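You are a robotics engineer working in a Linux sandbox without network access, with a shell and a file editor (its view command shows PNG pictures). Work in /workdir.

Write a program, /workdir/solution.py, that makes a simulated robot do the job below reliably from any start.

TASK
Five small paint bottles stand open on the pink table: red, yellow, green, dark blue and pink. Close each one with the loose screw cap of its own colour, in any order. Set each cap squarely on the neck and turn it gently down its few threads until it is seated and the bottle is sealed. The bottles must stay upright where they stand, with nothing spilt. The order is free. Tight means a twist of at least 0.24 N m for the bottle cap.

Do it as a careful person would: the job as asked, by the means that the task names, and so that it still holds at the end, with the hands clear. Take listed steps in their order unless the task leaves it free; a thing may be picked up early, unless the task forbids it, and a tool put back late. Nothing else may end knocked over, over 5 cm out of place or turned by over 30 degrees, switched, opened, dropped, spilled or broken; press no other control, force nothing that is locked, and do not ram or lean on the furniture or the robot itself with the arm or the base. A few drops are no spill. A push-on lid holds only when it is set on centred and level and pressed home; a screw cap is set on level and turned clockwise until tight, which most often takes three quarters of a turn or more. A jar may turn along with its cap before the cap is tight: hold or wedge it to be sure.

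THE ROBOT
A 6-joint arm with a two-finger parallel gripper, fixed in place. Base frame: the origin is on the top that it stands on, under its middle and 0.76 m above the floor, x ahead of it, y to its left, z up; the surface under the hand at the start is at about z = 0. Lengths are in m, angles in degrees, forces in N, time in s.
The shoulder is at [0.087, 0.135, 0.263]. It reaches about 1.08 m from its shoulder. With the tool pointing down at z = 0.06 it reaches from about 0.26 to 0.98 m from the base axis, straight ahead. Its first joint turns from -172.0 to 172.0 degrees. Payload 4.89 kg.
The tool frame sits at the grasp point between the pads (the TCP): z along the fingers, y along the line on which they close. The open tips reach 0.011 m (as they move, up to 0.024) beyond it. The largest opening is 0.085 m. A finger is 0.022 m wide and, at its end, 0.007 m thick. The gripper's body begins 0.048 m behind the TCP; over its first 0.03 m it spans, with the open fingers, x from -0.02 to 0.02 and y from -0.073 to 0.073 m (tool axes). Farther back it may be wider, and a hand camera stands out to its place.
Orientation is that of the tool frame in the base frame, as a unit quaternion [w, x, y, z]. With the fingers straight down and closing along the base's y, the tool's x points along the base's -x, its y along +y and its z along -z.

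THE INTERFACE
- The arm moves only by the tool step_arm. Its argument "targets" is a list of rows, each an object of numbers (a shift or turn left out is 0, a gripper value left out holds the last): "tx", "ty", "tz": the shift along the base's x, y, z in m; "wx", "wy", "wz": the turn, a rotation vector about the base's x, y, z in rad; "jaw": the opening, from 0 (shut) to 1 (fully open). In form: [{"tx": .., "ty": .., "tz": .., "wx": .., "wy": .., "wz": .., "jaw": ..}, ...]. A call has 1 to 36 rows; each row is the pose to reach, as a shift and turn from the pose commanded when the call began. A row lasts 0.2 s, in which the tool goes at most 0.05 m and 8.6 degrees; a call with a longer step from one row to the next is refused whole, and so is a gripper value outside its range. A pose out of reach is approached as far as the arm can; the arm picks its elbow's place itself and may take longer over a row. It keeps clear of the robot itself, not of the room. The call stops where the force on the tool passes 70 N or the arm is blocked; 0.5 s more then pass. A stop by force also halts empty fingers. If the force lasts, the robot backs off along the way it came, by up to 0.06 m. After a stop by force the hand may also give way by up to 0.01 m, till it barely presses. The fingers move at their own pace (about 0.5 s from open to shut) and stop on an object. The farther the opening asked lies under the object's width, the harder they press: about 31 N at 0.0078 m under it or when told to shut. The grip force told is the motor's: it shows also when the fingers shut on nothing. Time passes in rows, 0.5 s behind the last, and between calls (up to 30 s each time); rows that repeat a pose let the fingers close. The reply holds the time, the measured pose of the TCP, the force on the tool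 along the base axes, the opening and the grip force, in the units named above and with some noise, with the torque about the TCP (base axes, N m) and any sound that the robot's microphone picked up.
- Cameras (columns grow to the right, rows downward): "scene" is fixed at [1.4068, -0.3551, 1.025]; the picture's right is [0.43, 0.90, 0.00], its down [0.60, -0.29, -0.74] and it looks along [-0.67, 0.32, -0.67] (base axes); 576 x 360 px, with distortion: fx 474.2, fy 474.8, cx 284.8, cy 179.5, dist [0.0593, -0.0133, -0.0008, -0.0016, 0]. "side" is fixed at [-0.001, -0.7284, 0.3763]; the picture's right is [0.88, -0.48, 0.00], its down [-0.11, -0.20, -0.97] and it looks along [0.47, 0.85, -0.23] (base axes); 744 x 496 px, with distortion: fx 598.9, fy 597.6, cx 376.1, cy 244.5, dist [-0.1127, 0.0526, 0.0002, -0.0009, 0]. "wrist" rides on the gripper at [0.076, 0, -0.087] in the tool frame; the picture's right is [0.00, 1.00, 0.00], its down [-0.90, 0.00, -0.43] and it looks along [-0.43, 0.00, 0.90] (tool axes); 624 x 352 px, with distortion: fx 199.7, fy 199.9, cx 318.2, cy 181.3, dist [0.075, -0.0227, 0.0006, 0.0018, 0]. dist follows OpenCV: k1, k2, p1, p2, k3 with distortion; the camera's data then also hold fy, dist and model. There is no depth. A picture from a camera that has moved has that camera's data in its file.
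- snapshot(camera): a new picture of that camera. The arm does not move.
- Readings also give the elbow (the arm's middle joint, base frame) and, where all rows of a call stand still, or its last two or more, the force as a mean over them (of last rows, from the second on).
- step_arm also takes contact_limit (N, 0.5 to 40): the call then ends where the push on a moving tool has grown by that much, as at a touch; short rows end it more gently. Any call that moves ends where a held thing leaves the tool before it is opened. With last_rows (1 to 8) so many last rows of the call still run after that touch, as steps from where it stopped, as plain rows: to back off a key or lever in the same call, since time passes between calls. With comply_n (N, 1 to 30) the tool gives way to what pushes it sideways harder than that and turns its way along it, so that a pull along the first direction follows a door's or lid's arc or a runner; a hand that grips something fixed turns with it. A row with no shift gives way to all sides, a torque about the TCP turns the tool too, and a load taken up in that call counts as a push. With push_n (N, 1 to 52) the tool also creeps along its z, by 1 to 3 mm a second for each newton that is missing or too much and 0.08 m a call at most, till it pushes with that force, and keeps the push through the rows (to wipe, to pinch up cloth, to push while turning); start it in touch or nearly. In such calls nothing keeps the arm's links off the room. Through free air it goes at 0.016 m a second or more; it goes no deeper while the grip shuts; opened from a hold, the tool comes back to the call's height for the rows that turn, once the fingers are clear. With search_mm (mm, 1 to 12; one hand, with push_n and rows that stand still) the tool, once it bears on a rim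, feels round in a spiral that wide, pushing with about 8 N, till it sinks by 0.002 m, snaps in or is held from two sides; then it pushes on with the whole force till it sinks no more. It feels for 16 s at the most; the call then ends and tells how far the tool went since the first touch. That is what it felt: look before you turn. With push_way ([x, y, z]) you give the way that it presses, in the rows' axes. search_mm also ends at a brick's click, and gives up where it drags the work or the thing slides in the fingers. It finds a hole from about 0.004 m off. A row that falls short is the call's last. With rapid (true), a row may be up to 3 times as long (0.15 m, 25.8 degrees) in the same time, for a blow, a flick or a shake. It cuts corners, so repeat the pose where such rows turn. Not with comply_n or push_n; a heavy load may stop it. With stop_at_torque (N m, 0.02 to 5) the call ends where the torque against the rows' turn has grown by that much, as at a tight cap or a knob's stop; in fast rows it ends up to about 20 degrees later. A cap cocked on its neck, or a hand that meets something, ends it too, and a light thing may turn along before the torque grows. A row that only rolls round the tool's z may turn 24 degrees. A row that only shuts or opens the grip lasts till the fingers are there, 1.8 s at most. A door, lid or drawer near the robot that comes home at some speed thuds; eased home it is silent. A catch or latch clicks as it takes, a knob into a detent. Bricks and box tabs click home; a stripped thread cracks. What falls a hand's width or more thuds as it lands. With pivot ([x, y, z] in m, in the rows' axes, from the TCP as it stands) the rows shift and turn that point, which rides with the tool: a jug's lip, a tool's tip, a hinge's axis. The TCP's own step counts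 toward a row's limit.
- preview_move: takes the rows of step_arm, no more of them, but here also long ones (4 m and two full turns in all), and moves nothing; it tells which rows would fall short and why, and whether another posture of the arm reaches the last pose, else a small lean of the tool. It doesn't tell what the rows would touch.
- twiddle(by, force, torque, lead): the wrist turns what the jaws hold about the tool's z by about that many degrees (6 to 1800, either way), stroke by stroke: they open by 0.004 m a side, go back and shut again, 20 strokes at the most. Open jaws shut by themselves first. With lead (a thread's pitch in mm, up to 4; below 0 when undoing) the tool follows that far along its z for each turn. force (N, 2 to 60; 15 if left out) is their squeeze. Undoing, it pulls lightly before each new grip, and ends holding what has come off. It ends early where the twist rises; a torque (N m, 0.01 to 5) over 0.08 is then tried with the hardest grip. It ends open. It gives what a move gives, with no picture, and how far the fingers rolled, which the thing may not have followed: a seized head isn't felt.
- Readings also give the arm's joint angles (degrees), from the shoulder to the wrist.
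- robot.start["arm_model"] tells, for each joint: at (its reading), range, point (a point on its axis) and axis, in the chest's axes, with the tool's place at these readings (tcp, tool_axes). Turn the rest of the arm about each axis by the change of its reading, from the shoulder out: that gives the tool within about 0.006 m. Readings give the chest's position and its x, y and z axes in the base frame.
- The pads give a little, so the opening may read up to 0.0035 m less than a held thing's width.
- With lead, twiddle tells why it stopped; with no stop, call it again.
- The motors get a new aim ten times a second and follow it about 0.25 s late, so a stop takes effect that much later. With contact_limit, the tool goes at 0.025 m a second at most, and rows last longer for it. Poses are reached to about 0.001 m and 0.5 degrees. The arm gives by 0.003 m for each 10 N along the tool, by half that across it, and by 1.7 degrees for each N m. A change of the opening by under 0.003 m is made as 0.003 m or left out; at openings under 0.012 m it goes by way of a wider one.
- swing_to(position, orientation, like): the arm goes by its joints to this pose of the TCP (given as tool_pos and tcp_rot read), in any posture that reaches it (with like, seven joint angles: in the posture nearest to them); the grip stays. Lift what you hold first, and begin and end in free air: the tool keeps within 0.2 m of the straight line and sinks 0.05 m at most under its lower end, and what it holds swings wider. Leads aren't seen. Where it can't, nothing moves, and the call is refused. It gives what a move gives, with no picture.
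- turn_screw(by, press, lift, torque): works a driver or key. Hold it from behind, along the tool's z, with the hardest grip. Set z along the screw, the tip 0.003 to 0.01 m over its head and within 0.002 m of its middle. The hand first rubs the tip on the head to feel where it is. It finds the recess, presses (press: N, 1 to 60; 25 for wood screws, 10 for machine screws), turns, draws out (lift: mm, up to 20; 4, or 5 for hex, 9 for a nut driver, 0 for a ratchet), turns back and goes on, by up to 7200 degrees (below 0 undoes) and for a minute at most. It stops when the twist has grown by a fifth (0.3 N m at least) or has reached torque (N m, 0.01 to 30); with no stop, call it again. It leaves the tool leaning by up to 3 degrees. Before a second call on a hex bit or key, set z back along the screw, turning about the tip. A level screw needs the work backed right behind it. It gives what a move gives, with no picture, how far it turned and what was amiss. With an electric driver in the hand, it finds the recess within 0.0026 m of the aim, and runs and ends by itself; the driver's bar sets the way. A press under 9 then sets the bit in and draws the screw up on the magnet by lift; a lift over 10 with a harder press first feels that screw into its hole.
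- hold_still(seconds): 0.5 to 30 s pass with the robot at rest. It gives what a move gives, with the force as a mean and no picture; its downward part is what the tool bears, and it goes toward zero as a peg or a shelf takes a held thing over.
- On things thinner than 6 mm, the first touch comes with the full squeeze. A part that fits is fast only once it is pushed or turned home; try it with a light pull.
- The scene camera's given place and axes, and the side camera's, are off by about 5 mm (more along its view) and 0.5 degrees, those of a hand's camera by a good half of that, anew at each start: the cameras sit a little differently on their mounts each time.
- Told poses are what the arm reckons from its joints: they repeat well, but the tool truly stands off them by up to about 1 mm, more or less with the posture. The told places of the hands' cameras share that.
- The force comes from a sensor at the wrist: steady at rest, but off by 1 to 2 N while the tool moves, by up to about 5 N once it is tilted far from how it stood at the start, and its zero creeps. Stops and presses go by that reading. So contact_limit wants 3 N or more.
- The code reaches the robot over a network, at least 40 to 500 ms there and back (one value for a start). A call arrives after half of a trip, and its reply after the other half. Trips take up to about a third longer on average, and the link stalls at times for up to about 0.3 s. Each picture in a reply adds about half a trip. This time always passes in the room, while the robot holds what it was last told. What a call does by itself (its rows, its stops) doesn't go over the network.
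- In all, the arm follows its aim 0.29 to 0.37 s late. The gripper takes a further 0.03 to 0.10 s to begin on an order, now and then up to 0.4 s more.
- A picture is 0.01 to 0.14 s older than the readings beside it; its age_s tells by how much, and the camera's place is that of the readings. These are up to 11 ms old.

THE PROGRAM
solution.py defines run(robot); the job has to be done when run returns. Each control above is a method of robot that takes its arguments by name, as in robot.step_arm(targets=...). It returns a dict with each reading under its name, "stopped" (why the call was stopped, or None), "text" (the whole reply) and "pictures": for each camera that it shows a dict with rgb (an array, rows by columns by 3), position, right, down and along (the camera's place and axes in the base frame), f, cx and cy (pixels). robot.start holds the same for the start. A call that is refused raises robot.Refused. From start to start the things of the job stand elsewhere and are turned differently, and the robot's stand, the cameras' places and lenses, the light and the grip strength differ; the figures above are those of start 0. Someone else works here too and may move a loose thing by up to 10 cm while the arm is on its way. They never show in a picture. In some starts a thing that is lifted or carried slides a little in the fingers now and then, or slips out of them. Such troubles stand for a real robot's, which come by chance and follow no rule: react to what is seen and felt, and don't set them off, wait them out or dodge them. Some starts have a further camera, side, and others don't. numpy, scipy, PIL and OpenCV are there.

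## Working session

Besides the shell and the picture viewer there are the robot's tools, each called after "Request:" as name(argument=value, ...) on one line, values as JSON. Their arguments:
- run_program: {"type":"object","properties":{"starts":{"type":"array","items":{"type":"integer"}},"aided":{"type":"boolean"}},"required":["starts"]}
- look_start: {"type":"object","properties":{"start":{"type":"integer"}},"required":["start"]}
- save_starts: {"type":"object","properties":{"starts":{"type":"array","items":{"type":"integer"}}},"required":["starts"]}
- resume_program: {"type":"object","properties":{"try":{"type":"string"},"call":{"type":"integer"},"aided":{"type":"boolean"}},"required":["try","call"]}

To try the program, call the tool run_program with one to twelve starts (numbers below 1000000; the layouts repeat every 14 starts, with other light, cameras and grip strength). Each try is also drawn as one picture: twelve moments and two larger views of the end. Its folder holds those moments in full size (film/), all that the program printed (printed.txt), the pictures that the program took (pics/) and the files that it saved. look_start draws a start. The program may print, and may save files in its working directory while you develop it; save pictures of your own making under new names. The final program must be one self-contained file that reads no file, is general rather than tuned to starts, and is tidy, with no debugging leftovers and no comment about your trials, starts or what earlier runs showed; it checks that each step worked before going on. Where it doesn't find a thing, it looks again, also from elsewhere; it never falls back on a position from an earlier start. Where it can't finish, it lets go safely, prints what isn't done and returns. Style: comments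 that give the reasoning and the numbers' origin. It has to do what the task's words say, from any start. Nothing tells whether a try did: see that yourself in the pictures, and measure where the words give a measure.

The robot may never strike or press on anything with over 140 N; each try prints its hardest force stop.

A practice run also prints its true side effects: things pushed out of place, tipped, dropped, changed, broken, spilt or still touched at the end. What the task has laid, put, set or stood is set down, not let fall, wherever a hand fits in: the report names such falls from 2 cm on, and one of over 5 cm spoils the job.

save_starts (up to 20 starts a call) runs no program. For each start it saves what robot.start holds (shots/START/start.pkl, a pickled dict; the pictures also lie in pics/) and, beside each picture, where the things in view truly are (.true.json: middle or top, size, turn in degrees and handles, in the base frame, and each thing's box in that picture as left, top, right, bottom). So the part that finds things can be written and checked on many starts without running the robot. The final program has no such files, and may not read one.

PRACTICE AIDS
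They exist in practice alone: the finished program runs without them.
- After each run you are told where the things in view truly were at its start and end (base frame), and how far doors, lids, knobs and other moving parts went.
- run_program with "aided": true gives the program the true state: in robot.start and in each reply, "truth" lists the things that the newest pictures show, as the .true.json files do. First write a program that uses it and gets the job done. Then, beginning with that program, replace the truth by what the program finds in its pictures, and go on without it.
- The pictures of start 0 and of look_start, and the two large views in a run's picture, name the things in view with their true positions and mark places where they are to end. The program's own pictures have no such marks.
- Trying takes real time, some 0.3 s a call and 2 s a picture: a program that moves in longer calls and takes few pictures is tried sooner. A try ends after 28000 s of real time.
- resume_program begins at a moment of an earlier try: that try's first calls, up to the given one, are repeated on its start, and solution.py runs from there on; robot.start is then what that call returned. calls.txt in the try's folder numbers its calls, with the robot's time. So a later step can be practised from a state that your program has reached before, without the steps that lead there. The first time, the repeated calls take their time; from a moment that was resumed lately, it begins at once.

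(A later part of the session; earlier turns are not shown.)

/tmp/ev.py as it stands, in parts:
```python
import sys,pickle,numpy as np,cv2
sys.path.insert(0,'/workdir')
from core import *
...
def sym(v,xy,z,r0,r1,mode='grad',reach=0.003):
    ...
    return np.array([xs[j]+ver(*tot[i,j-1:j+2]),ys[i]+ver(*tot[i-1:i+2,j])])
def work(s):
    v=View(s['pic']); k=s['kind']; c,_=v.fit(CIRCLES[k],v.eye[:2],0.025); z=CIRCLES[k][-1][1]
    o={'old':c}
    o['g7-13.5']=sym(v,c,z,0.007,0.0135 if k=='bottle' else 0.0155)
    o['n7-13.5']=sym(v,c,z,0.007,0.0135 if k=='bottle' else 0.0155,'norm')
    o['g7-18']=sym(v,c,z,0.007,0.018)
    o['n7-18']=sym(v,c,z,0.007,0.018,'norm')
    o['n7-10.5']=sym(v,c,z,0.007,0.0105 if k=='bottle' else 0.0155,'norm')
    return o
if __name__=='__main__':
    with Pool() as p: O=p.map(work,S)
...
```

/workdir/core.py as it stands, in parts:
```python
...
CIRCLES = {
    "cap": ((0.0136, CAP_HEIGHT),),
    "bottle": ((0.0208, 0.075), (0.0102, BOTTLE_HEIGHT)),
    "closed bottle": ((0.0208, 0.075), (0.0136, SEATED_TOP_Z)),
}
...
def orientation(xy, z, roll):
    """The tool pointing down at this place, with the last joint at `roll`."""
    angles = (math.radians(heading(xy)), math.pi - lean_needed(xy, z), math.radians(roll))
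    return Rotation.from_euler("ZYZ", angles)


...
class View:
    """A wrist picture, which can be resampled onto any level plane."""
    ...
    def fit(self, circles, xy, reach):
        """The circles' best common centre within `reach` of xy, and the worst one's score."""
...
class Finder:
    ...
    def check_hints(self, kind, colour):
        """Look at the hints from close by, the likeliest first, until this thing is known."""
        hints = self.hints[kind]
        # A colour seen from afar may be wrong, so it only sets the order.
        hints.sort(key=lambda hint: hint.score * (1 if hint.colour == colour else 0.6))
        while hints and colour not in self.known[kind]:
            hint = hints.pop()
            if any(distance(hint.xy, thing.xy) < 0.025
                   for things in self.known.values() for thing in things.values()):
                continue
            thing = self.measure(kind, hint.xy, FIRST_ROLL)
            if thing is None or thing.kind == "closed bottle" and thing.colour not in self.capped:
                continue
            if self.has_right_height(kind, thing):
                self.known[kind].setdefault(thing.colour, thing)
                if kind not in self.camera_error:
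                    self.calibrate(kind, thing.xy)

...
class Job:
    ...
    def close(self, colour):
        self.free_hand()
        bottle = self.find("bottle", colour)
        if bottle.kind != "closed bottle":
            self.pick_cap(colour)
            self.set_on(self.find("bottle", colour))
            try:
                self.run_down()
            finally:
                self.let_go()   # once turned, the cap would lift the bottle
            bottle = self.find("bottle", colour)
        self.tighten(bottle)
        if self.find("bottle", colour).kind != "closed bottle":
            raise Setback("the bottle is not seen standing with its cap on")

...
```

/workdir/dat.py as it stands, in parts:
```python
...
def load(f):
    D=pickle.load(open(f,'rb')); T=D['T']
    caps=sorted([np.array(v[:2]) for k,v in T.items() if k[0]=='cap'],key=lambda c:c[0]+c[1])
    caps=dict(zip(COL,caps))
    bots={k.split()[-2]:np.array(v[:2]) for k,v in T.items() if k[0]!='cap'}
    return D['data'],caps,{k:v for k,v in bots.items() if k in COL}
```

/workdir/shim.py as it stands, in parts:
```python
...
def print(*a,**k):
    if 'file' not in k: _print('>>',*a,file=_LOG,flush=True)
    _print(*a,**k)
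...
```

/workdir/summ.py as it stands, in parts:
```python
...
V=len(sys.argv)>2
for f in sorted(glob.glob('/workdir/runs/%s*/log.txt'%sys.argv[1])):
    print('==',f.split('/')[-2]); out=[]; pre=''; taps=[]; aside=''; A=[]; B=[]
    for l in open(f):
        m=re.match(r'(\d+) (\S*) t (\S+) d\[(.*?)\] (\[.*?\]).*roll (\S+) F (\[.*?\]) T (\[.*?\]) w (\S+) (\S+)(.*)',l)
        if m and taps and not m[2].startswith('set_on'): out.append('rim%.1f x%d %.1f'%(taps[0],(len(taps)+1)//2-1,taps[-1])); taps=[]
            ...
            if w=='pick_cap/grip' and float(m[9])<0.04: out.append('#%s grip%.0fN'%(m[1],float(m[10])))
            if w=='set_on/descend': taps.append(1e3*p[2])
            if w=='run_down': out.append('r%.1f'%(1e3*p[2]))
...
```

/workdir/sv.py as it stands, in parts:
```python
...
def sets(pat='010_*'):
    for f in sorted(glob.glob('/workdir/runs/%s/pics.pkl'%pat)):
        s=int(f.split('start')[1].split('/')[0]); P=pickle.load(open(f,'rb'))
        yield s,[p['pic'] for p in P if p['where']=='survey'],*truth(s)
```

```bash
cd /workdir && cat > /tmp/ev3.py <<'E'
import sys,pickle,numpy as np,cv2,glob,re
sys.path.insert(0,'/workdir'); sys.path.insert(0,'/tmp')
from core import *
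from multiprocessing import Pool
cv2.setNumThreads(1)
src=open('/tmp/ev.py').read(); exec(src[src.index('def sym'):src.index('def work')])
def ests(pic):
    v=View(pic); c,_=v.fit(CIRCLES['bottle'],v.eye[:2],0.025); H=0.11
    return {'old':c,'g':sym(v,c,H,0.007,0.0135),'n':sym(v,c,H,0.007,0.0105,'norm'),'g10':sym(v,c,H,0.008,0.0105),
      '9':v.fit([(0.009,H)],c,0.003)[0],'9+12':v.fit([(0.009,H),(0.012,H)],c,0.003)[0],'9+12+s':v.fit([(0.009,H),(0.012,H),(0.0205,0.075)],c,0.003)[0],
      '9+s':v.fit([(0.009,H),(0.0205,0.075)],c,0.003)[0],'s':v.fit([(0.0205,0.075)],c,0.003)[0]}
def axes(p):
    w,x,y,z=p['q']; return Rotation.from_quat([x,y,z,w]).as_matrix()[:2,:2]
def work(d):
    P=pickle.load(open(d+'/pics.pkl','rb')); cal=[p for p in P if p['where']=='calibrate'][:2]
    a,b=ests(cal[0]['pic']),ests(cal[1]['pic'])
    rot={m:axes(cal[1]).T@(b[m]-a[m])/2 for m in a}; out=[]; taps=[]; last=None
    for l in open(d+'/log.txt'):
        m=re.match(r'(\d+) (\S*) SNAP (\d+)',l)
        if m and not taps: last=P[int(m[3])-1]
        m=re.match(r'(\d+) (\S*) t (\S+) d\[(.*?)\] (\[.*?\])',l)
        if not m: continue
        w=m[2]; p=np.array(eval(m[5]))
        if w=='set_on/descend': taps.append(p)
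        elif taps and not w.startswith('set_on'):
            if w=='run_down':
                A=orientation(taps[-1][:2],0.14,-160).as_matrix()[:2,:2]; land=taps[-1][:2]-(taps[0][:2]+A@[0.005,0]); e=ests(last['pic'])
                n={m:e[m]-axes(last)@rot[m] for m in e}
                out.append((d[-11:],{m:1e3*A.T@(land-(n[m]-n['old'])) for m in e}))
            taps=[]
    return out
if __name__=='__main__':
    with Pool(2) as p: O=sum(p.map(work,sorted(glob.glob('/workdir/runs/018*')+glob.glob('/workdir/runs/020*'))),[])
    pickle.dump(O,open('/tmp/O3.pkl','wb'))
    np.set_printoptions(precision=2,suppress=True,sign='+',floatmode='fixed')
    for m in O[0][1]:
        a=np.array([o[1][m] for o in O]); n=np.linalg.norm(a-a.mean(0),axis=1)
        print('%-7s'%m,len(a),a.mean(0),a.std(0),'p50 %.2f p90 %.2f max %.2f'%(np.median(n),np.percentile(n,90),n.max()))
E
time timeout 560 python3 /tmp/ev3.py
```

```text
old     115 [-0.16 +0.27] [+0.87 +0.98] p50 1.02 p90 2.14 max 2.89
g       115 [-0.14 +0.22] [+0.90 +1.06] p50 1.14 p90 2.14 max 3.33
n       115 [-0.13 +0.05] [+0.89 +0.96] p50 1.06 p90 2.01 max 2.81
g10     115 [-0.15 +0.16] [+0.88 +0.96] p50 1.03 p90 2.04 max 2.97
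9       115 [-0.12 +0.10] [+0.99 +1.06] p50 1.16 p90 2.41 max 3.54
9+12    115 [-0.10 +0.06] [+0.96 +1.08] p50 1.13 p90 2.21 max 3.45
9+12+s  115 [-0.18 +0.18] [+0.92 +0.99] p50 1.00 p90 2.16 max 3.19
9+s     115 [-0.16 +0.26] [+0.91 +0.95] p50 1.02 p90 2.14 max 3.03
s       115 [-0.17 +0.42] [+0.90 +0.88] p50 0.96 p90 1.91 max 3.33
real	0m34.512s
user	1m2.447s
sys	0m1.840s
```

```bash
cd /workdir && wc -l core.py shim.py && sed -n 1,420p core.py
```

```text
  796 core.py
   50 shim.py
  846 total
"""Close five open paint bottles, each with the screw cap of its own colour.

The wrist camera finds caps and bottles by their circular edges. Each cap is picked up, set on its
neck and run down with the fingers round it. A light bottle would spin long before the cap is
tight, so the last part of the turn is made with the shut fingertips pressing on the cap's top:
the table's friction then holds the bottle, and the wrist's torque sensor tells when it is tight.

Lengths are in m, forces in N, twists in N m and angles in degrees.
"""
import math
from contextlib import suppress
from dataclasses import dataclass

import cv2
import numpy as np
from scipy import ndimage
from scipy.spatial.transform import Rotation

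# The arm, from robot.start["arm_model"].
AXIS = np.array([0.06, 0.0])    # where the first joint's axis stands
SIDE_OFFSET = 0.134             # of the tool from the plane in which the arm folds
SHOULDER_Z = 0.263
ARM_SPAN = 0.813                # upper arm and forearm, less 4 mm so that the elbow stays bent
NEAREST = 0.22                  # to that axis: any nearer, the folded arm meets its own body
WRIST_BACK, WRIST_UP = 0.100, 0.242     # from the TCP of an upright tool to the forearm's end
ROLL_LIMIT = 165                # the last joint ends at 175
FIRST_ROLL = -160               # a rising roll turns clockwise, so work begins at the low end
CAMERA_X = 0.076                # the wrist camera's place along the tool's x
FULL_OPENING = 0.085
TIP_REACH = 0.0236              # of the shut fingertips beyond the TCP

# The things' measures.
CAP_RADIUS, CAP_HEIGHT = 0.014, 0.016
BOTTLE_RADIUS, BOTTLE_HEIGHT = 0.021, 0.110
NECK_LENGTH = 0.0095            # how far a cap drops over the neck before it rests on the thread
SEATED_TOP_Z = 0.114            # of a seated cap's top
PITCH = 0.004

# Heights of the TCP.
SURVEY_Z = 0.28
TRAVEL_Z = 0.17                 # a held cap then clears a closed bottle by 30 mm
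LOOK_Z = 0.16
GRASP_Z = 0.025                 # the fingertips end 3 mm over the table

# The circular edges (radius, height) by which a thing is known from above: a cap's top; a bottle's
# shoulder and open mouth; the shoulder and the cap's top of a closed one.
CIRCLES = {
    "cap": ((0.0136, CAP_HEIGHT),),
    "bottle": ((0.0208, 0.075), (0.0102, BOTTLE_HEIGHT)),
    "closed bottle": ((0.0208, 0.075), (0.0136, SEATED_TOP_Z)),
}
# From right above, a cap's circle scores about 0.7 and a clear bottle's 0.45; from aside, less.
LEAST_SCORE = {"cap": 0.42, "bottle": 0.25}
# From afar and aslant, a bottle also shows its foot; and, unlike a cup, it has no wide circle at
# the height of its neck. The third number is the circle's weight.
OUTLINES = {
    "cap": ((0.0136, CAP_HEIGHT, 0.6),),
    "bottle": ((0.0208, 0.003, 1 / 3), (0.0208, 0.075, 1 / 3), (0.0102, BOTTLE_HEIGHT, 1 / 3),
               (0.0208, 0.103, -1 / 3)),
}
# Shares of red, green and blue in each paint; the caps and the liquids have the same.
PAINTS = {
    "dark blue": (0.03, 0.04, 0.93),
    "red": (0.66, 0.16, 0.18),
    "yellow": (0.41, 0.38, 0.21),
    "green": (0.01, 0.51, 0.48),
    "pink": (0.42, 0.29, 0.29),
}

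TIGHT_TWIST = 0.24              # asked for by the task
PRESS_FORCE = 57                # the table holds about 0.006 N m per N; the arm stops at 70 N
ROUNDS = 6                      # tries for each bottle
SURVEYS = 8                     # looks over the whole table


class Setback(Exception):
    """A step did not work out; the bottle is tried again from a new look."""


@dataclass
class Thing:
    kind: str
    colour: str
    xy: np.ndarray
    score: float


# ---------------------------------------------------------------------------------- geometry

def polar(radius, azimuth):
    a = math.radians(azimuth)
    return AXIS + radius * np.array([math.cos(a), math.sin(a)])


def to_polar(xy):
    x, y = np.asarray(xy)[:2] - AXIS
    return math.hypot(x, y), math.degrees(math.atan2(y, x))


def heading(xy):
    """The first joint's angle with the tool over xy."""
    radius, azimuth = to_polar(xy)
    return azimuth - math.degrees(math.asin(SIDE_OFFSET / max(radius, SIDE_OFFSET)))


def lean_needed(xy, z):
    """The outward lean (rad) that brings a far place within reach; 0 for all others."""
    out = math.sqrt(max(to_polar(xy)[0] ** 2 - SIDE_OFFSET ** 2, 0))
    reach = WRIST_BACK + math.sqrt(ARM_SPAN ** 2 - (z + WRIST_UP - SHOULDER_Z) ** 2)
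    return max(0.0, out - reach) / math.hypot(WRIST_BACK, WRIST_UP)


def orientation(xy, z, roll):
    """The tool pointing down at this place, with the last joint at `roll`."""
    angles = (math.radians(heading(xy)), math.pi - lean_needed(xy, z), math.radians(roll))
    return Rotation.from_euler("ZYZ", angles)


def stand_for_camera(xy, z, roll):
    """Where the TCP has to be for the camera to look straight down on xy."""
    stand = np.array(xy, float)
    for _ in range(8):
        stand = xy - orientation(stand, z, roll).apply([CAMERA_X, 0, 0])[:2]
    return stand


def distance(a, b):
    return float(np.linalg.norm(np.asarray(a)[:2] - np.asarray(b)[:2]))


def hand_clearance(xy, roll, bottles):
    """The least gap between the hand, gripping a cap on the table at xy, and any bottle."""
    def from_box(p, x_from, x_to, half_y):
        return math.hypot(max(x_from - p[0], p[0] - x_to, 0), max(abs(p[1]) - half_y, 0))

    to_tool = orientation(xy, GRASP_Z, roll).inv()
    gap = 0.04                  # more than this is no better
    for bottle in bottles:
        p = to_tool.apply([*(bottle - xy), 0])
        gap = min(gap,
                  from_box(p, -0.02, 0.02, 0.073) - BOTTLE_RADIUS,      # fingers and knuckles
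                  from_box(p, 0.0, 0.10, 0.045) - CAP_RADIUS)           # camera, at neck height
    return gap


# ------------------------------------------------------------------------------------ vision

def axis_around(centre, half, pitch):
    n = round(half / pitch)
    return centre + pitch * np.arange(-n, n + 1)


class View:
    """A wrist picture, which can be resampled onto any level plane."""

    def __init__(self, picture):
        self.picture = picture
        self.eye = np.array(picture["position"], float)
        self.axes = np.array([picture["right"], picture["down"], picture["along"]], float)
        self.rgb = np.asarray(picture["rgb"], np.float32)
        # The root evens out light and shade, the median the exposure.
        self.tone = np.sqrt(self.rgb)
        self.tone *= 2 / max(float(np.median(self.tone[:190])), 1.0)
        # The fingers, and a cap between them, fill a wedge from row 190 down.
        rows, columns = np.indices(self.rgb.shape[:2])
        hand = (rows > 190) & (np.abs(columns - picture["cx"]) < 95 + 1.5 * (rows - 190))
        self.clear = (~hand).astype(np.float32)

    def on_plane(self, image, xs, ys, z, border=cv2.BORDER_REPLICATE):
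        points = np.dstack([*np.meshgrid(xs, ys), np.full((len(ys), len(xs)), z)])
        q = (points - self.eye) @ self.axes.T
        x, y = (q[..., i] / np.maximum(q[..., 2], 1e-3) for i in (0, 1))
        k1, k2, p1, p2, k3 = self.picture["dist"]
        r2 = np.minimum(x * x + y * y, 3.2)     # the lens model holds only inside the picture
        gain = 1 + r2 * (k1 + r2 * (k2 + r2 * k3))
        u = self.picture["f"] * (x * gain + 2 * p1 * x * y + p2 * (r2 + 2 * x * x))
        v = self.picture["fy"] * (y * gain + 2 * p2 * x * y + p1 * (r2 + 2 * y * y))
        return cv2.remap(image, (u + self.picture["cx"]).astype(np.float32),
                         (v + self.picture["cy"]).astype(np.float32),
                         cv2.INTER_LINEAR, borderMode=border)

    def visible(self, xs, ys, z):
        return self.on_plane(self.clear, xs, ys, z, cv2.BORDER_CONSTANT)

    def colour_at(self, xy, z):
        """The paint that most pixels round xy are nearest to. The table and the clear plastic
        pass for pink too, so a vote for pink counts less."""
        xs, ys = (axis_around(c, 0.008, 0.001) for c in xy)
        pixels = self.on_plane(cv2.blur(self.rgb, (3, 3)), xs, ys, z).reshape(-1, 1, 3)
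        shares = pixels / np.maximum(pixels.sum(axis=2, keepdims=True), 1)
        nearest = np.linalg.norm(shares - np.array(list(PAINTS.values())), axis=2).argmin(axis=1)
        votes = dict(zip(PAINTS, np.bincount(nearest, minlength=len(PAINTS))))
        votes["pink"] /= 3
        return max(votes, key=votes.get)

    def shows_table_near(self, xy):
        """R B / G^2 is over 1.3 on the pink table, lit or shaded, and under 1.15 on the floor."""
        xs, ys = (axis_around(c, 0.07, 0.01) for c in xy)
        r, g, b = cv2.split(self.on_plane(cv2.blur(self.rgb, (7, 7)) + 8, xs, ys, 0.0))
        return np.mean((r * b > 1.25 * g * g) * self.visible(xs, ys, 0.0)) > 0.1

    def roundness(self, xs, ys, radius, z):
        """For each centre on the grid: how much of this circle lies along an edge (0 to 1)."""
        pitch = xs[1] - xs[0]
        width = max(0.0005, pitch / 2)
        image = cv2.GaussianBlur(self.on_plane(self.tone, xs, ys, z), (0, 0), 0.8 * width / pitch)
        gx, gy = (cv2.Sobel(image, -1, *d) / (8000 * pitch) for d in ((1, 0), (0, 1)))
        # Edge directions are taken as double angles, so light-to-dark counts like dark-to-light.
        # The table's grain makes steps of about 0.03 a mm; what is well above that counts fully.
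        strength = np.sqrt((gx * gx + gy * gy).sum(axis=2))
        weight = 1 / ((strength + 1e-4) * (strength + 0.07))
        x, y = np.meshgrid(*[axis_around(0.0, radius + 3 * width, pitch)] * 2)
        ring = np.exp(-0.5 * ((np.hypot(x, y) - radius) / width) ** 2)
        ring = ring / ring.sum() * np.exp(2j * np.arctan2(y, x))
        return (cv2.filter2D(weight * (gx * gx - gy * gy).sum(axis=2), -1, ring.real.copy())
                + cv2.filter2D(weight * 2 * (gx * gy).sum(axis=2), -1, ring.imag.copy()))

    def roundness_at(self, xy, radius, z):
        xs, ys = (axis_around(c, radius + 0.003, 0.0005) for c in xy)
        return float(self.roundness(xs, ys, radius, z)[len(ys) // 2, len(xs) // 2])

    def fit(self, circles, xy, reach):
        """The circles' best common centre within `reach` of xy, and the worst one's score."""
        pitch = 0.0005
        margin = round((BOTTLE_RADIUS + 0.003) / pitch)
        xs, ys = (axis_around(c, reach + margin * pitch, pitch) for c in xy)
        maps = np.array([self.roundness(xs, ys, *circle) for circle in circles])
        total = maps.sum(axis=0)
        inner = total[margin:-margin, margin:-margin]
        i, j = np.add(np.unravel_index(inner.argmax(), inner.shape), margin)

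        def vertex(a, b, c):
            return pitch * np.clip(0.5 * (a - c) / min(a - 2 * b + c, -1e-9), -1, 1)

        centre = np.array([xs[j] + vertex(*total[i, j - 1:j + 2]),
                           ys[i] + vertex(*total[i - 1:i + 2, j])])
        return centre, float(maps[:, i, j].min())

    def thing_below(self, kind):
        """What best passes for a cap, or for a bottle, within 25 mm from under the camera."""
        centre, score = self.fit(CIRCLES[kind], self.eye[:2], 0.025)
        if kind == "bottle":
            # The mouth's circle is as clear as the wider one on an open bottle; on a closed one
            # it is at most half as clear.
            top, top_score = self.fit(CIRCLES["closed bottle"], self.eye[:2], 0.025)
            if (self.roundness_at(centre, *CIRCLES["bottle"][-1])
                    < 0.65 * self.roundness_at(top, *CIRCLES["closed bottle"][-1])):
                kind, centre, score = "closed bottle", top, top_score
        return Thing(kind, self.colour_at(centre, CIRCLES[kind][-1][1]), centre, score)


def spot(views, kind):
    """What may be things of this kind, from overlapping views."""
    pitch, half = 0.0015, 170           # each view is used up to 0.25 m from under its eye
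    top = CIRCLES[kind][-1][1]
    cells = np.round(np.array([view.eye[:2] for view in views]) / pitch).astype(int)
    low, high = cells.min(axis=0) - half, cells.max(axis=0) + half + 1
    all_xs, all_ys = (pitch * np.arange(a, b) for a, b in zip(low, high))
    total, weights = np.zeros((2, len(all_ys), len(all_xs)), np.float32)
    best_weight, best_view = np.zeros_like(total), np.zeros(total.shape, int)
    for index, (view, cell) in enumerate(zip(views, cells - low)):
        columns, rows = (slice(c - half, c + half + 1) for c in cell)
        xs, ys = all_xs[columns], all_ys[rows]
        score = sum(share * view.roundness(xs, ys, r, z) for r, z, share in OUTLINES[kind])
        # Steep views count most, as they show whole circles; the dilation forgives the 3 mm by
        # which the camera may sit off its told place.
        slant = np.hypot(*np.meshgrid(xs - view.eye[0], ys - view.eye[1])) / (view.eye[2] - top)
        weight = (np.clip((1.0 - slant) / 0.7, 0, 1)
                  * cv2.erode(view.visible(xs, ys, top), np.ones((13, 13))))
        total[rows, columns] += weight * cv2.dilate(score, np.ones((5, 5)))
        weights[rows, columns] += weight
        best_view[rows, columns][weight > best_weight[rows, columns]] = index
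        best_weight[rows, columns] = np.maximum(best_weight[rows, columns], weight)
    score = cv2.GaussianBlur(total / (weights + 0.2), (0, 0), 1.5)
    things = []
    for i, j in np.argwhere((score == ndimage.maximum_filter(score, 27)) & (score > 0.16)):
        xy = np.array([all_xs[j], all_ys[i]])
        colour = views[best_view[i, j]].colour_at(xy, min(top, 0.1))
        things.append(Thing(kind, colour, xy, score[i, j]))
    return things


# --------------------------------------------------------------------------------------- arm

class Arm:
    """Moves of the tool, and the newest readings."""

    def __init__(self, robot):
        self.robot = robot
        self.state = robot.start

    @property
    def position(self):
        return np.array(self.state["tool_pos"], float)

    @property
    def rotation(self):
        w, x, y, z = self.state["tcp_rot"]
        return Rotation.from_quat([x, y, z, w])

    @property
    def level_axes(self):
        """Turns a shift along the tool's x and y into one along the base's."""
        return self.rotation.as_matrix()[:2, :2]

    @property
    def roll(self):
        return self.state["joint angles"][-1]

    @property
    def force(self):
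        return np.array(self.state.get("mean force", self.state["contact_force"]), float)

    @property
    def twist(self):
        return self.state["ft_torque"][2]

    def send(self, moves, opening=None, **options):
        """Run rows of (shift, turn); tells why the call stopped, or None."""
        rows = [dict(zip(("tx", "ty", "tz", "wx", "wy", "wz"), map(float, (*shift, *turn))))
                for shift, turn in moves]
        if opening is not None:
            for row in rows:
                row["jaw"] = opening / FULL_OPENING
        self.state = self.robot.step_arm(targets=rows, **options)
        return self.state["stopped"]

    def nudge(self, shift=(0, 0, 0), turn=(0, 0, 0), rows=1, rest=0, **options):
        """An even move in `rows` rows, and `rest` more rows at its end."""
        parts = [min(1.0, (i + 1) / rows) for i in range(rows + rest)]
        return self.send([(np.multiply(shift, p), np.multiply(turn, p)) for p in parts], **options)

    def grip(self, opening):
        self.nudge(rest=3, opening=opening)

    def holds_cap(self):
        """The pads give, so a cap reads up to 3.5 mm narrower than it is. A grip that has gone
        slack is renewed first: only then does the opening tell whether the cap is still there."""
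        if self.state["finger_force"] < 10:
            self.grip(0.0)
        return 0.0235 < self.state["gripper_width"] < 0.030

    def descend(self, z):
        """Go straight down to z in short rows; True if something stops the tool on the way.

        The force reading jitters on the move, so a touch counts when it comes twice at one height.
        """
        touched_at = math.inf
        while (drop := self.position[2] - z) > 0.0005:
            rows = min(36, math.ceil(drop / 0.002))
            if not self.nudge((0, 0, -drop), rows=rows, contact_limit=4):
                break
            if touched_at - self.position[2] < 0.001:
                return True
            touched_at = self.position[2]
        return False

    def rise(self, z=TRAVEL_Z):
        lift = z - self.position[2]
        if lift > 0.012:
            self.nudge((0, 0, lift), rows=math.ceil(lift / 0.025))

    def travel(self, xy, z, roll, opening=None):
        """Swing round the first joint's axis, so that the way never cuts across the base."""
        begin = np.array([*to_polar(self.position), self.position[2], self.roll])
        change = np.array([*to_polar(xy), z, roll]) - begin
        origin = last = (self.position, self.rotation)
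        poses = []
        for part in np.linspace(0, 1, 400):
            radius, azimuth, height, angle = begin + change * part
            place = polar(radius, azimuth)
            pose = (np.array([*place, height]), orientation(place, height, angle))
            # A row may go 0.05 m and 8.6 degrees; these are some two thirds of that.
            if (np.linalg.norm(pose[0] - last[0]) > 0.033
                    or (pose[1] * last[1].inv()).magnitude() > math.radians(5.7)):
                poses.append(last := pose)
        poses += [pose, pose]
        for first in range(0, len(poses), 22):      # 22 rows turn less than half a turn
            leg = poses[first:first + 22]
            moves = [(p - origin[0], (r * origin[1].inv()).as_rotvec()) for p, r in leg]
            stopped = self.send(moves, opening)
            if stopped:
                raise Setback(f"a move was cut short ({stopped})")
            origin = leg[-1]

    def settle(self, xy, z, roll):
        """Travel, then work off what is left of the error: the arm arrives within about 1 mm."""
        self.travel(xy, z, roll)
        for _ in range(2):
            if distance(xy, self.position) > 0.0006:
                self.nudge(np.array([*xy, z]) - self.position, rest=1)
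        if distance(xy, self.position) > 0.002:
            raise Setback("the place is out of reach")

    def look(self):
        return View(self.robot.snapshot(camera="wrist")["pictures"]["wrist"])


# ----------------------------------------------------------------------------------- finding

class Finder:
    """Keeps track of where things probably are, and measures them from straight above."""

    def __init__(self, arm):
        self.arm = arm
        self.hints = {"cap": [], "bottle": []}      # what the surveys took for such things
        self.known = {"cap": {}, "bottle": {}}      # by colour: what was checked from close by
        self.capped = set()                         # colours whose cap was brought to its bottle
        self.camera_error = {}                      # by kind: how far off it appears, in tool axes
        self.surveys = 0

    def find(self, kind, colour, roll=FIRST_ROLL):
        """The thing, measured afresh; or None.

        If it is not where it was last seen, look round there, and then over the whole table.
        """
        known = self.known[kind]
        if colour in known:
            thing = self.measure(kind, known[colour].xy, roll)
            if thing and thing.colour == colour:
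```

```bash
cd /workdir && sed -n 420,900p core.py
```

```text
            if thing and thing.colour == colour:
                known[colour] = thing
            else:
                self.survey(around=known.pop(colour).xy)
        self.check_hints(kind, colour)
        if colour not in known and self.surveys < SURVEYS:
            self.survey()
            self.check_hints(kind, colour)
        return known.get(colour)

    def bottles_near(self, xy):
        """The bottles' places, with a new look at each that could have got into the hand's way:
        the hand spans 0.1 m from xy, and a thing may be moved by as much again."""
        known = self.known["bottle"]
        for colour in PAINTS:
            if colour not in known or distance(known[colour].xy, xy) < 0.2:
                self.find("bottle", colour)
        return [bottle.xy for bottle in known.values()]

    def survey(self, around=None):
        """Look over the table in front of the robot, or only round one place.

        The views lie on arcs, about 0.2 m from each other, so that each place is seen from
        several. An outer one is taken only if an earlier one shows the table going on there.
        """
        shift = 0.4 * self.surveys % 1      # of a step: each survey sees the things anew
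        if around is None:
            self.surveys += 1
        views = []
        self.arm.rise()
        for arc, radius in enumerate((0.34, 0.53, 0.72, 0.92)):
            steps = math.ceil(math.radians(120) * (radius - 0.04) / 0.2)
            azimuths = 35 - 120 * (np.arange(steps + 1) + shift) / steps
            for azimuth in azimuths[::-1] if arc % 2 else azimuths:
                middle = polar(radius - 0.03, azimuth)
                if around is not None:
                    wanted = distance(middle, around) < 0.23
                else:
                    wanted = arc == 0 or any(view.shows_table_near(middle) for view in views)
                if wanted:
                    stand = polar(radius, azimuth)
                    self.arm.travel(stand, SURVEY_Z, heading(stand) - azimuth)
                    views.append(self.arm.look())
        for kind, old in self.hints.items():
            # Keep to what the arm reaches, and to the sector that the views cover well.
            new = [thing for thing in (spot(views, kind) if views else [])
                   if NEAREST < to_polar(thing.xy)[0] < 0.99 and -105 < to_polar(thing.xy)[1] < 38]
            if around is not None:
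                new = ([thing for thing in new if distance(thing.xy, around) < 0.15]
                       + [thing for thing in old if distance(thing.xy, around) >= 0.15])
            self.hints[kind] = new

    def check_hints(self, kind, colour):
        """Look at the hints from close by, the likeliest first, until this thing is known."""
        hints = self.hints[kind]
        # A colour seen from afar may be wrong, so it only sets the order.
        hints.sort(key=lambda hint: hint.score * (1 if hint.colour == colour else 0.6))
        while hints and colour not in self.known[kind]:
            hint = hints.pop()
            if any(distance(hint.xy, thing.xy) < 0.025
                   for things in self.known.values() for thing in things.values()):
                continue
            thing = self.measure(kind, hint.xy, FIRST_ROLL)
            if thing is None or thing.kind == "closed bottle" and thing.colour not in self.capped:
                continue
            if self.has_right_height(kind, thing):
                self.known[kind].setdefault(thing.colour, thing)
                if kind not in self.camera_error:
                    self.calibrate(kind, thing.xy)

    def look_down(self, xy, roll):
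        # Close to the base, the camera has to ride beside the tool instead of beyond it.
        if to_polar(stand_for_camera(xy, LOOK_Z, roll))[0] < NEAREST:
            roll = -90
        self.arm.rise()
        self.arm.travel(stand_for_camera(xy, LOOK_Z, roll), LOOK_Z, roll)
        return self.arm.look()

    def error(self, kind):
        """How far off things of this kind appear as the tool now stands."""
        any_kind = next(iter(self.camera_error.values()), np.zeros(2))
        return self.arm.level_axes @ self.camera_error.get(kind, any_kind)

    def measure(self, kind, xy, roll):
        """The thing of this kind near xy, seen with the camera right over it; or None."""
        for _ in range(3):
            thing = self.look_down(xy, roll).thing_below(kind)
            if thing.score < LEAST_SCORE[kind] * (1 if distance(thing.xy, xy) < 0.008 else 0.6):
                return None
            thing.xy -= self.error(kind)
            if distance(thing.xy, xy) < 0.004:
                return thing
            xy = thing.xy
        return None

    def has_right_height(self, kind, thing):
        """From straight above, an empty cup shows a bottle's circles. From 40 mm aside, its bottom
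        appears shifted by 20 mm, while no circle of a real neck does by more than 7 mm."""
        view = self.look_down(thing.xy + self.arm.level_axes @ (0.04, 0), FIRST_ROLL)
        expected = thing.xy + self.error(kind)
        centre, score = view.fit(CIRCLES[thing.kind][-1:], expected, 0.02)
        return score > 0.35 and distance(centre, expected) < 0.011

    def calibrate(self, kind, xy):
        """The camera sits some mm off its told place. That error turns with the tool, so it is half
        the difference between two views from opposite sides."""
        if lean_needed(stand_for_camera(xy, LOOK_Z, 90), LOOK_Z) > math.radians(1):
            return
        first, second = (self.look_down(xy, roll).thing_below(kind) for roll in (-90, 90))
        error = self.arm.level_axes.T @ (second.xy - first.xy) / 2
        if min(first.score, second.score) > 0.25 and np.linalg.norm(error) < 0.009:
            self.camera_error[kind] = error


# --------------------------------------------------------------------------------------- job

@dataclass
class Grasp:
    """A cap in the fingers."""
    cap: Thing
    roll: float         # with which it was taken from the table
    foot: np.ndarray    # the middle of its lower edge, in the tool frame


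class Job:
    OPENING = 0.05      # 11 mm of room on each side of a cap
    MOST_SLIDE = 0.007  # of a cap up the fingers; with more, their tips would meet the shoulder
    RUN_DOWN = 228      # the thread runs free for 240 degrees

    def __init__(self, robot):
        self.arm = Arm(robot)
        self.finder = Finder(self.arm)
        self.grasp = None
        self.failed_rolls = {colour: [] for colour in PAINTS}

    def close(self, colour):
        self.free_hand()
        bottle = self.find("bottle", colour)
        if bottle.kind != "closed bottle":
            self.pick_cap(colour)
            self.set_on(self.find("bottle", colour))
            try:
                self.run_down()
            finally:
                self.let_go()   # once turned, the cap would lift the bottle
            bottle = self.find("bottle", colour)
        self.tighten(bottle)
        if self.find("bottle", colour).kind != "closed bottle":
            raise Setback("the bottle is not seen standing with its cap on")

    def find(self, kind, colour, roll=FIRST_ROLL):
        thing = self.finder.find(kind, colour, roll)
        if thing is None:
            raise Setback(f"the {kind} was not found")
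        return thing

    def pick_cap(self, colour):
        arm = self.arm
        xy = self.find("cap", colour).xy
        bottles = self.finder.bottles_near(xy)
        failed = self.failed_rolls[colour]

        def merit(angle):
            """Room for the hand. It counts less where the fingers have met something before."""
            untried = all(abs((angle - other + 90) % 180 - 90) > 40 for other in failed)
            return round(hand_clearance(xy, angle, bottles), 3) * (1 if untried else 0.3)

        roll = max(range(FIRST_ROLL, ROLL_LIMIT, 5), key=merit)
        cap = self.find("cap", colour, roll)
        if distance(cap.xy, xy) > 0.012:
            raise Setback("the cap was moved")
        if hand_clearance(cap.xy, roll, bottles) < 0.003:
            raise Setback("there is no room for the hand at the cap")
        del self.finder.known["cap"][colour]    # taken or missed, it has to be found anew
        failed.append(roll)
        arm.travel(cap.xy, LOOK_Z, roll, self.OPENING)
        if arm.descend(GRASP_Z + 0.02):
            raise Setback("something is in the way to the cap")
        arm.settle(cap.xy, GRASP_Z + 0.02, roll)
        if arm.descend(GRASP_Z):
            raise Setback("the fingers came down on something")
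        arm.grip(0.0)
        if not arm.holds_cap():
            arm.grip(self.OPENING)
            raise Setback("the cap was missed")
        failed.pop()
        # The fingers have centred the cap along the tool's y.
        foot = arm.rotation.inv().apply(np.array([*cap.xy, 0]) - arm.position) * (1, 0, 1)
        self.grasp = Grasp(cap, roll, foot)
        arm.rise()
        self.check_grasp()

    def check_grasp(self):
        if not self.arm.holds_cap():
            raise Setback("the cap slipped out")

    def touch_with_cap(self, lowest):
        """Lower the cap until it bears; gives the TCP's height."""
        touched = self.arm.descend(lowest)
        self.check_grasp()
        if not touched:
            raise Setback("no bottle was felt under the cap")
        return self.arm.position[2]

    def set_on(self, bottle):
        """Lower the cap over the neck, down to the start of the thread.

        The cap clears the neck by only 0.7 mm, about the arm's own scatter, and feeling round on
        the rim would tip so light a bottle. So the cap is lifted again whenever it meets the rim,
        and is tried at the likeliest place that the touches so far have not ruled out.
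        """
        arm, foot = self.arm, self.grasp.foot
        self.finder.capped.add(bottle.colour)
        unslid = BOTTLE_HEIGHT + foot[2]        # the TCP's height with the cap on the rim
        above = unslid + 0.011
        upright = orientation(bottle.xy, above, FIRST_ROLL)
        centred = bottle.xy - upright.apply(foot)[:2]
        # The cap may have slid along the fingers, so the rim is first felt for, 5 mm off centre.
        aim = centred - upright.apply([0.005, 0, 0])[:2]
        arm.travel(aim, LOOK_Z, FIRST_ROLL)
        arm.settle(aim, above, FIRST_ROLL)
        rim = self.touch_with_cap(unslid - 0.02)
        places = centred + np.dstack(np.meshgrid(*[axis_around(0.0, 0.004, 0.0002)] * 2))
        chance = np.exp(-0.5 * (np.linalg.norm(places - centred, axis=2) / 0.0012) ** 2)
        drift = np.zeros(2)                     # how far the arm tends to land from its aim
        for _ in range(45):
            if unslid - rim > self.MOST_SLIDE:
                raise Setback("the cap has slid too far up the fingers")
            aim = places.reshape(-1, 2)[ndimage.gaussian_filter(chance, 2.5).argmax()]
            up, across = (0, 0, 0.004), (*(aim - drift - arm.position[:2]), 0.004)
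            arm.send([(shift, (0, 0, 0)) for shift in (up, up, across, across)])
            height = self.touch_with_cap(rim - NECK_LENGTH - 0.008)
            if height < rim - 2 / 3 * NECK_LENGTH:
                return
            rim, landed = height, arm.position[:2]
            drift += 0.5 * (landed - aim)
            chance *= 1 - 0.9 * np.exp(-(np.linalg.norm(places - landed, axis=2) / 0.0007) ** 4)
        raise Setback("the cap did not slip over the neck")

    def run_down(self):
        """Turn the cap down its free thread. A push of 15 N keeps the bottle from turning along."""
        arm = self.arm
        axis = arm.rotation.apply([0, 0, 1])
        arm.nudge(rest=7, push_n=15)
        height = arm.position[2]
        try:
            for part in (1, 2, 3):
                if arm.nudge(turn=axis * math.radians(self.RUN_DOWN / 3), rows=13, push_n=15):
                    raise Setback("the turn of the cap was cut short")
                lead = PITCH * self.RUN_DOWN / 360 * part / 3
                if not 0.6 * lead - 0.0007 < height - arm.position[2] < lead + 0.004:
                    raise Setback("the cap does not follow the thread")
        finally:
            arm.nudge(rest=6, push_n=1)

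    def let_go(self):
        self.arm.grip(self.OPENING)
        self.grasp = None
        self.arm.rise()

    def tighten(self, bottle):
        """Press on the cap's top with the shut fingertips, and turn until the cap is tight."""
        arm = self.arm
        if bottle.kind != "closed bottle":
            raise Setback("the cap is not seen on the bottle")
        seated = SEATED_TOP_Z + TIP_REACH
        tips = orientation(bottle.xy, seated + 0.008, FIRST_ROLL).apply([0, 0, TIP_REACH])
        xy = bottle.xy - tips[:2]
        arm.grip(0.0)
        arm.travel(xy, LOOK_Z, FIRST_ROLL)
        arm.settle(xy, seated + 0.008, FIRST_ROLL)
        press = Press(arm)
        # An open mouth is 4 mm lower than a seated cap's top, a cap at the thread's start 3 higher.
        if not arm.descend(seated - 0.006) or not -0.002 < arm.position[2] - seated < 0.0045:
            raise Setback("the cap is not felt on the thread")
        try:
            press.build_up()
            tight = press.turn_until_tight()
        finally:
            press.release()
        if not tight:
            raise Setback("the cap did not get tight")
        if arm.position[2] - seated > 0.002:
            raise Setback("the cap is stuck above its seat")

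    def free_hand(self):
        """Get back up to free air; a cap that is still in the fingers is set down where it lay."""
        arm = self.arm
        arm.rise()
        if self.grasp and arm.holds_cap():
            cap = self.grasp.cap
            arm.travel(cap.xy, TRAVEL_Z, self.grasp.roll)
            if arm.descend(GRASP_Z + 0.015):
                raise Setback("the place of a cap that is to be set down is taken")
            arm.descend(GRASP_Z - 0.012)
            self.finder.known["cap"][cap.colour] = cap
            self.let_go()
        self.grasp = None


class Press:
    """A hard, straight push with the tool, made in small steps from where it stands in free air.

    The arm gives under it by 0.35 to 0.6 mm a newton, and would creep outward by about 0.23 of
    that. A bottle tips at a side force of a fifth of the push, so each step also takes out side
    force and lean.
    """

    def __init__(self, arm):
        self.arm = arm
        twists = []
        for _ in range(3):
            arm.nudge(rest=2)
            twists.append(arm.twist)
        self.zero_twist, self.zero_force = np.mean(twists), arm.force
        self.place, self.axis = arm.position[:2], arm.rotation.apply([0, 0, 1])
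        self.shifted, self.tilted = np.zeros(3), np.zeros(3)

    @property
    def twist(self):
        return self.arm.twist - self.zero_twist

    def step(self, roll):
        """Get nearer to PRESS_FORCE and turn clockwise by `roll`; gives the push."""
        arm = self.arm
        force = arm.force - self.zero_force
        deeper = np.clip(0.0003 * (PRESS_FORCE - force[2]), -0.002, 0.004)
        outward = polar(1, heading(self.place)) - AXIS
        astray = arm.position[:2] - 0.0003 * force[:2] - self.place
        shift = np.array([*(-0.6 * astray - 0.23 * deeper * outward), -deeper])
        tilt = 0.6 * np.cross(arm.rotation.apply([0, 0, 1]), self.axis)
        self.shifted += shift
        self.tilted += tilt
        # Rolling about the axis as commanded, not as it stands, keeps the tilt's direction.
        spin = Rotation.from_rotvec(self.tilted).apply(self.axis) * math.radians(roll)
        if arm.nudge(shift, tilt + spin, rows=2 if roll else 4, rest=0 if roll else 2):
            self.shifted, self.tilted = np.zeros(3), np.zeros(3)    # a stop ends the push itself
            raise Setback("the press on the cap was cut short")
        return arm.force[2] - self.zero_force[2]

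    def build_up(self):
        for _ in range(16):
            if self.step(roll=0) > PRESS_FORCE - 2.5:
                break

    def turn_until_tight(self):
        """One twist reading scatters by about 0.04 N m, so two must be far over the mark, or five
        a little. The twist rises within 30 degrees; if it stalls, the bottle is turning along."""
        twists = [0.0] * 5
        while self.arm.roll < ROLL_LIMIT and sum(twist > 0.15 for twist in twists) < 16:
            self.step(roll=4)
            twists.append(self.twist)
            if min(twists[-2:]) > TIGHT_TWIST + 0.07 or np.mean(twists[-5:]) > TIGHT_TWIST + 0.02:
                return True
        return False

    def release(self):
        self.arm.nudge(-self.shifted, -self.tilted, rows=8, rest=1)


def run(robot):
    job = Job(robot)
    undone = dict.fromkeys(PAINTS, "not tried")
    for _ in range(ROUNDS):
        for colour in list(undone):
            try:
                job.close(colour)
                del undone[colour]
                print(f"The {colour} bottle is closed and tight.")
            except (Setback, robot.Refused) as setback:
                undone[colour] = setback
                print(f"Setback at the {colour} bottle: {setback}.")
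    with suppress(Setback, robot.Refused):
        job.free_hand()
        job.arm.rise(SURVEY_Z)
    for colour, reason in undone.items():
        print(f"Not done: the {colour} bottle ({reason}).")
```

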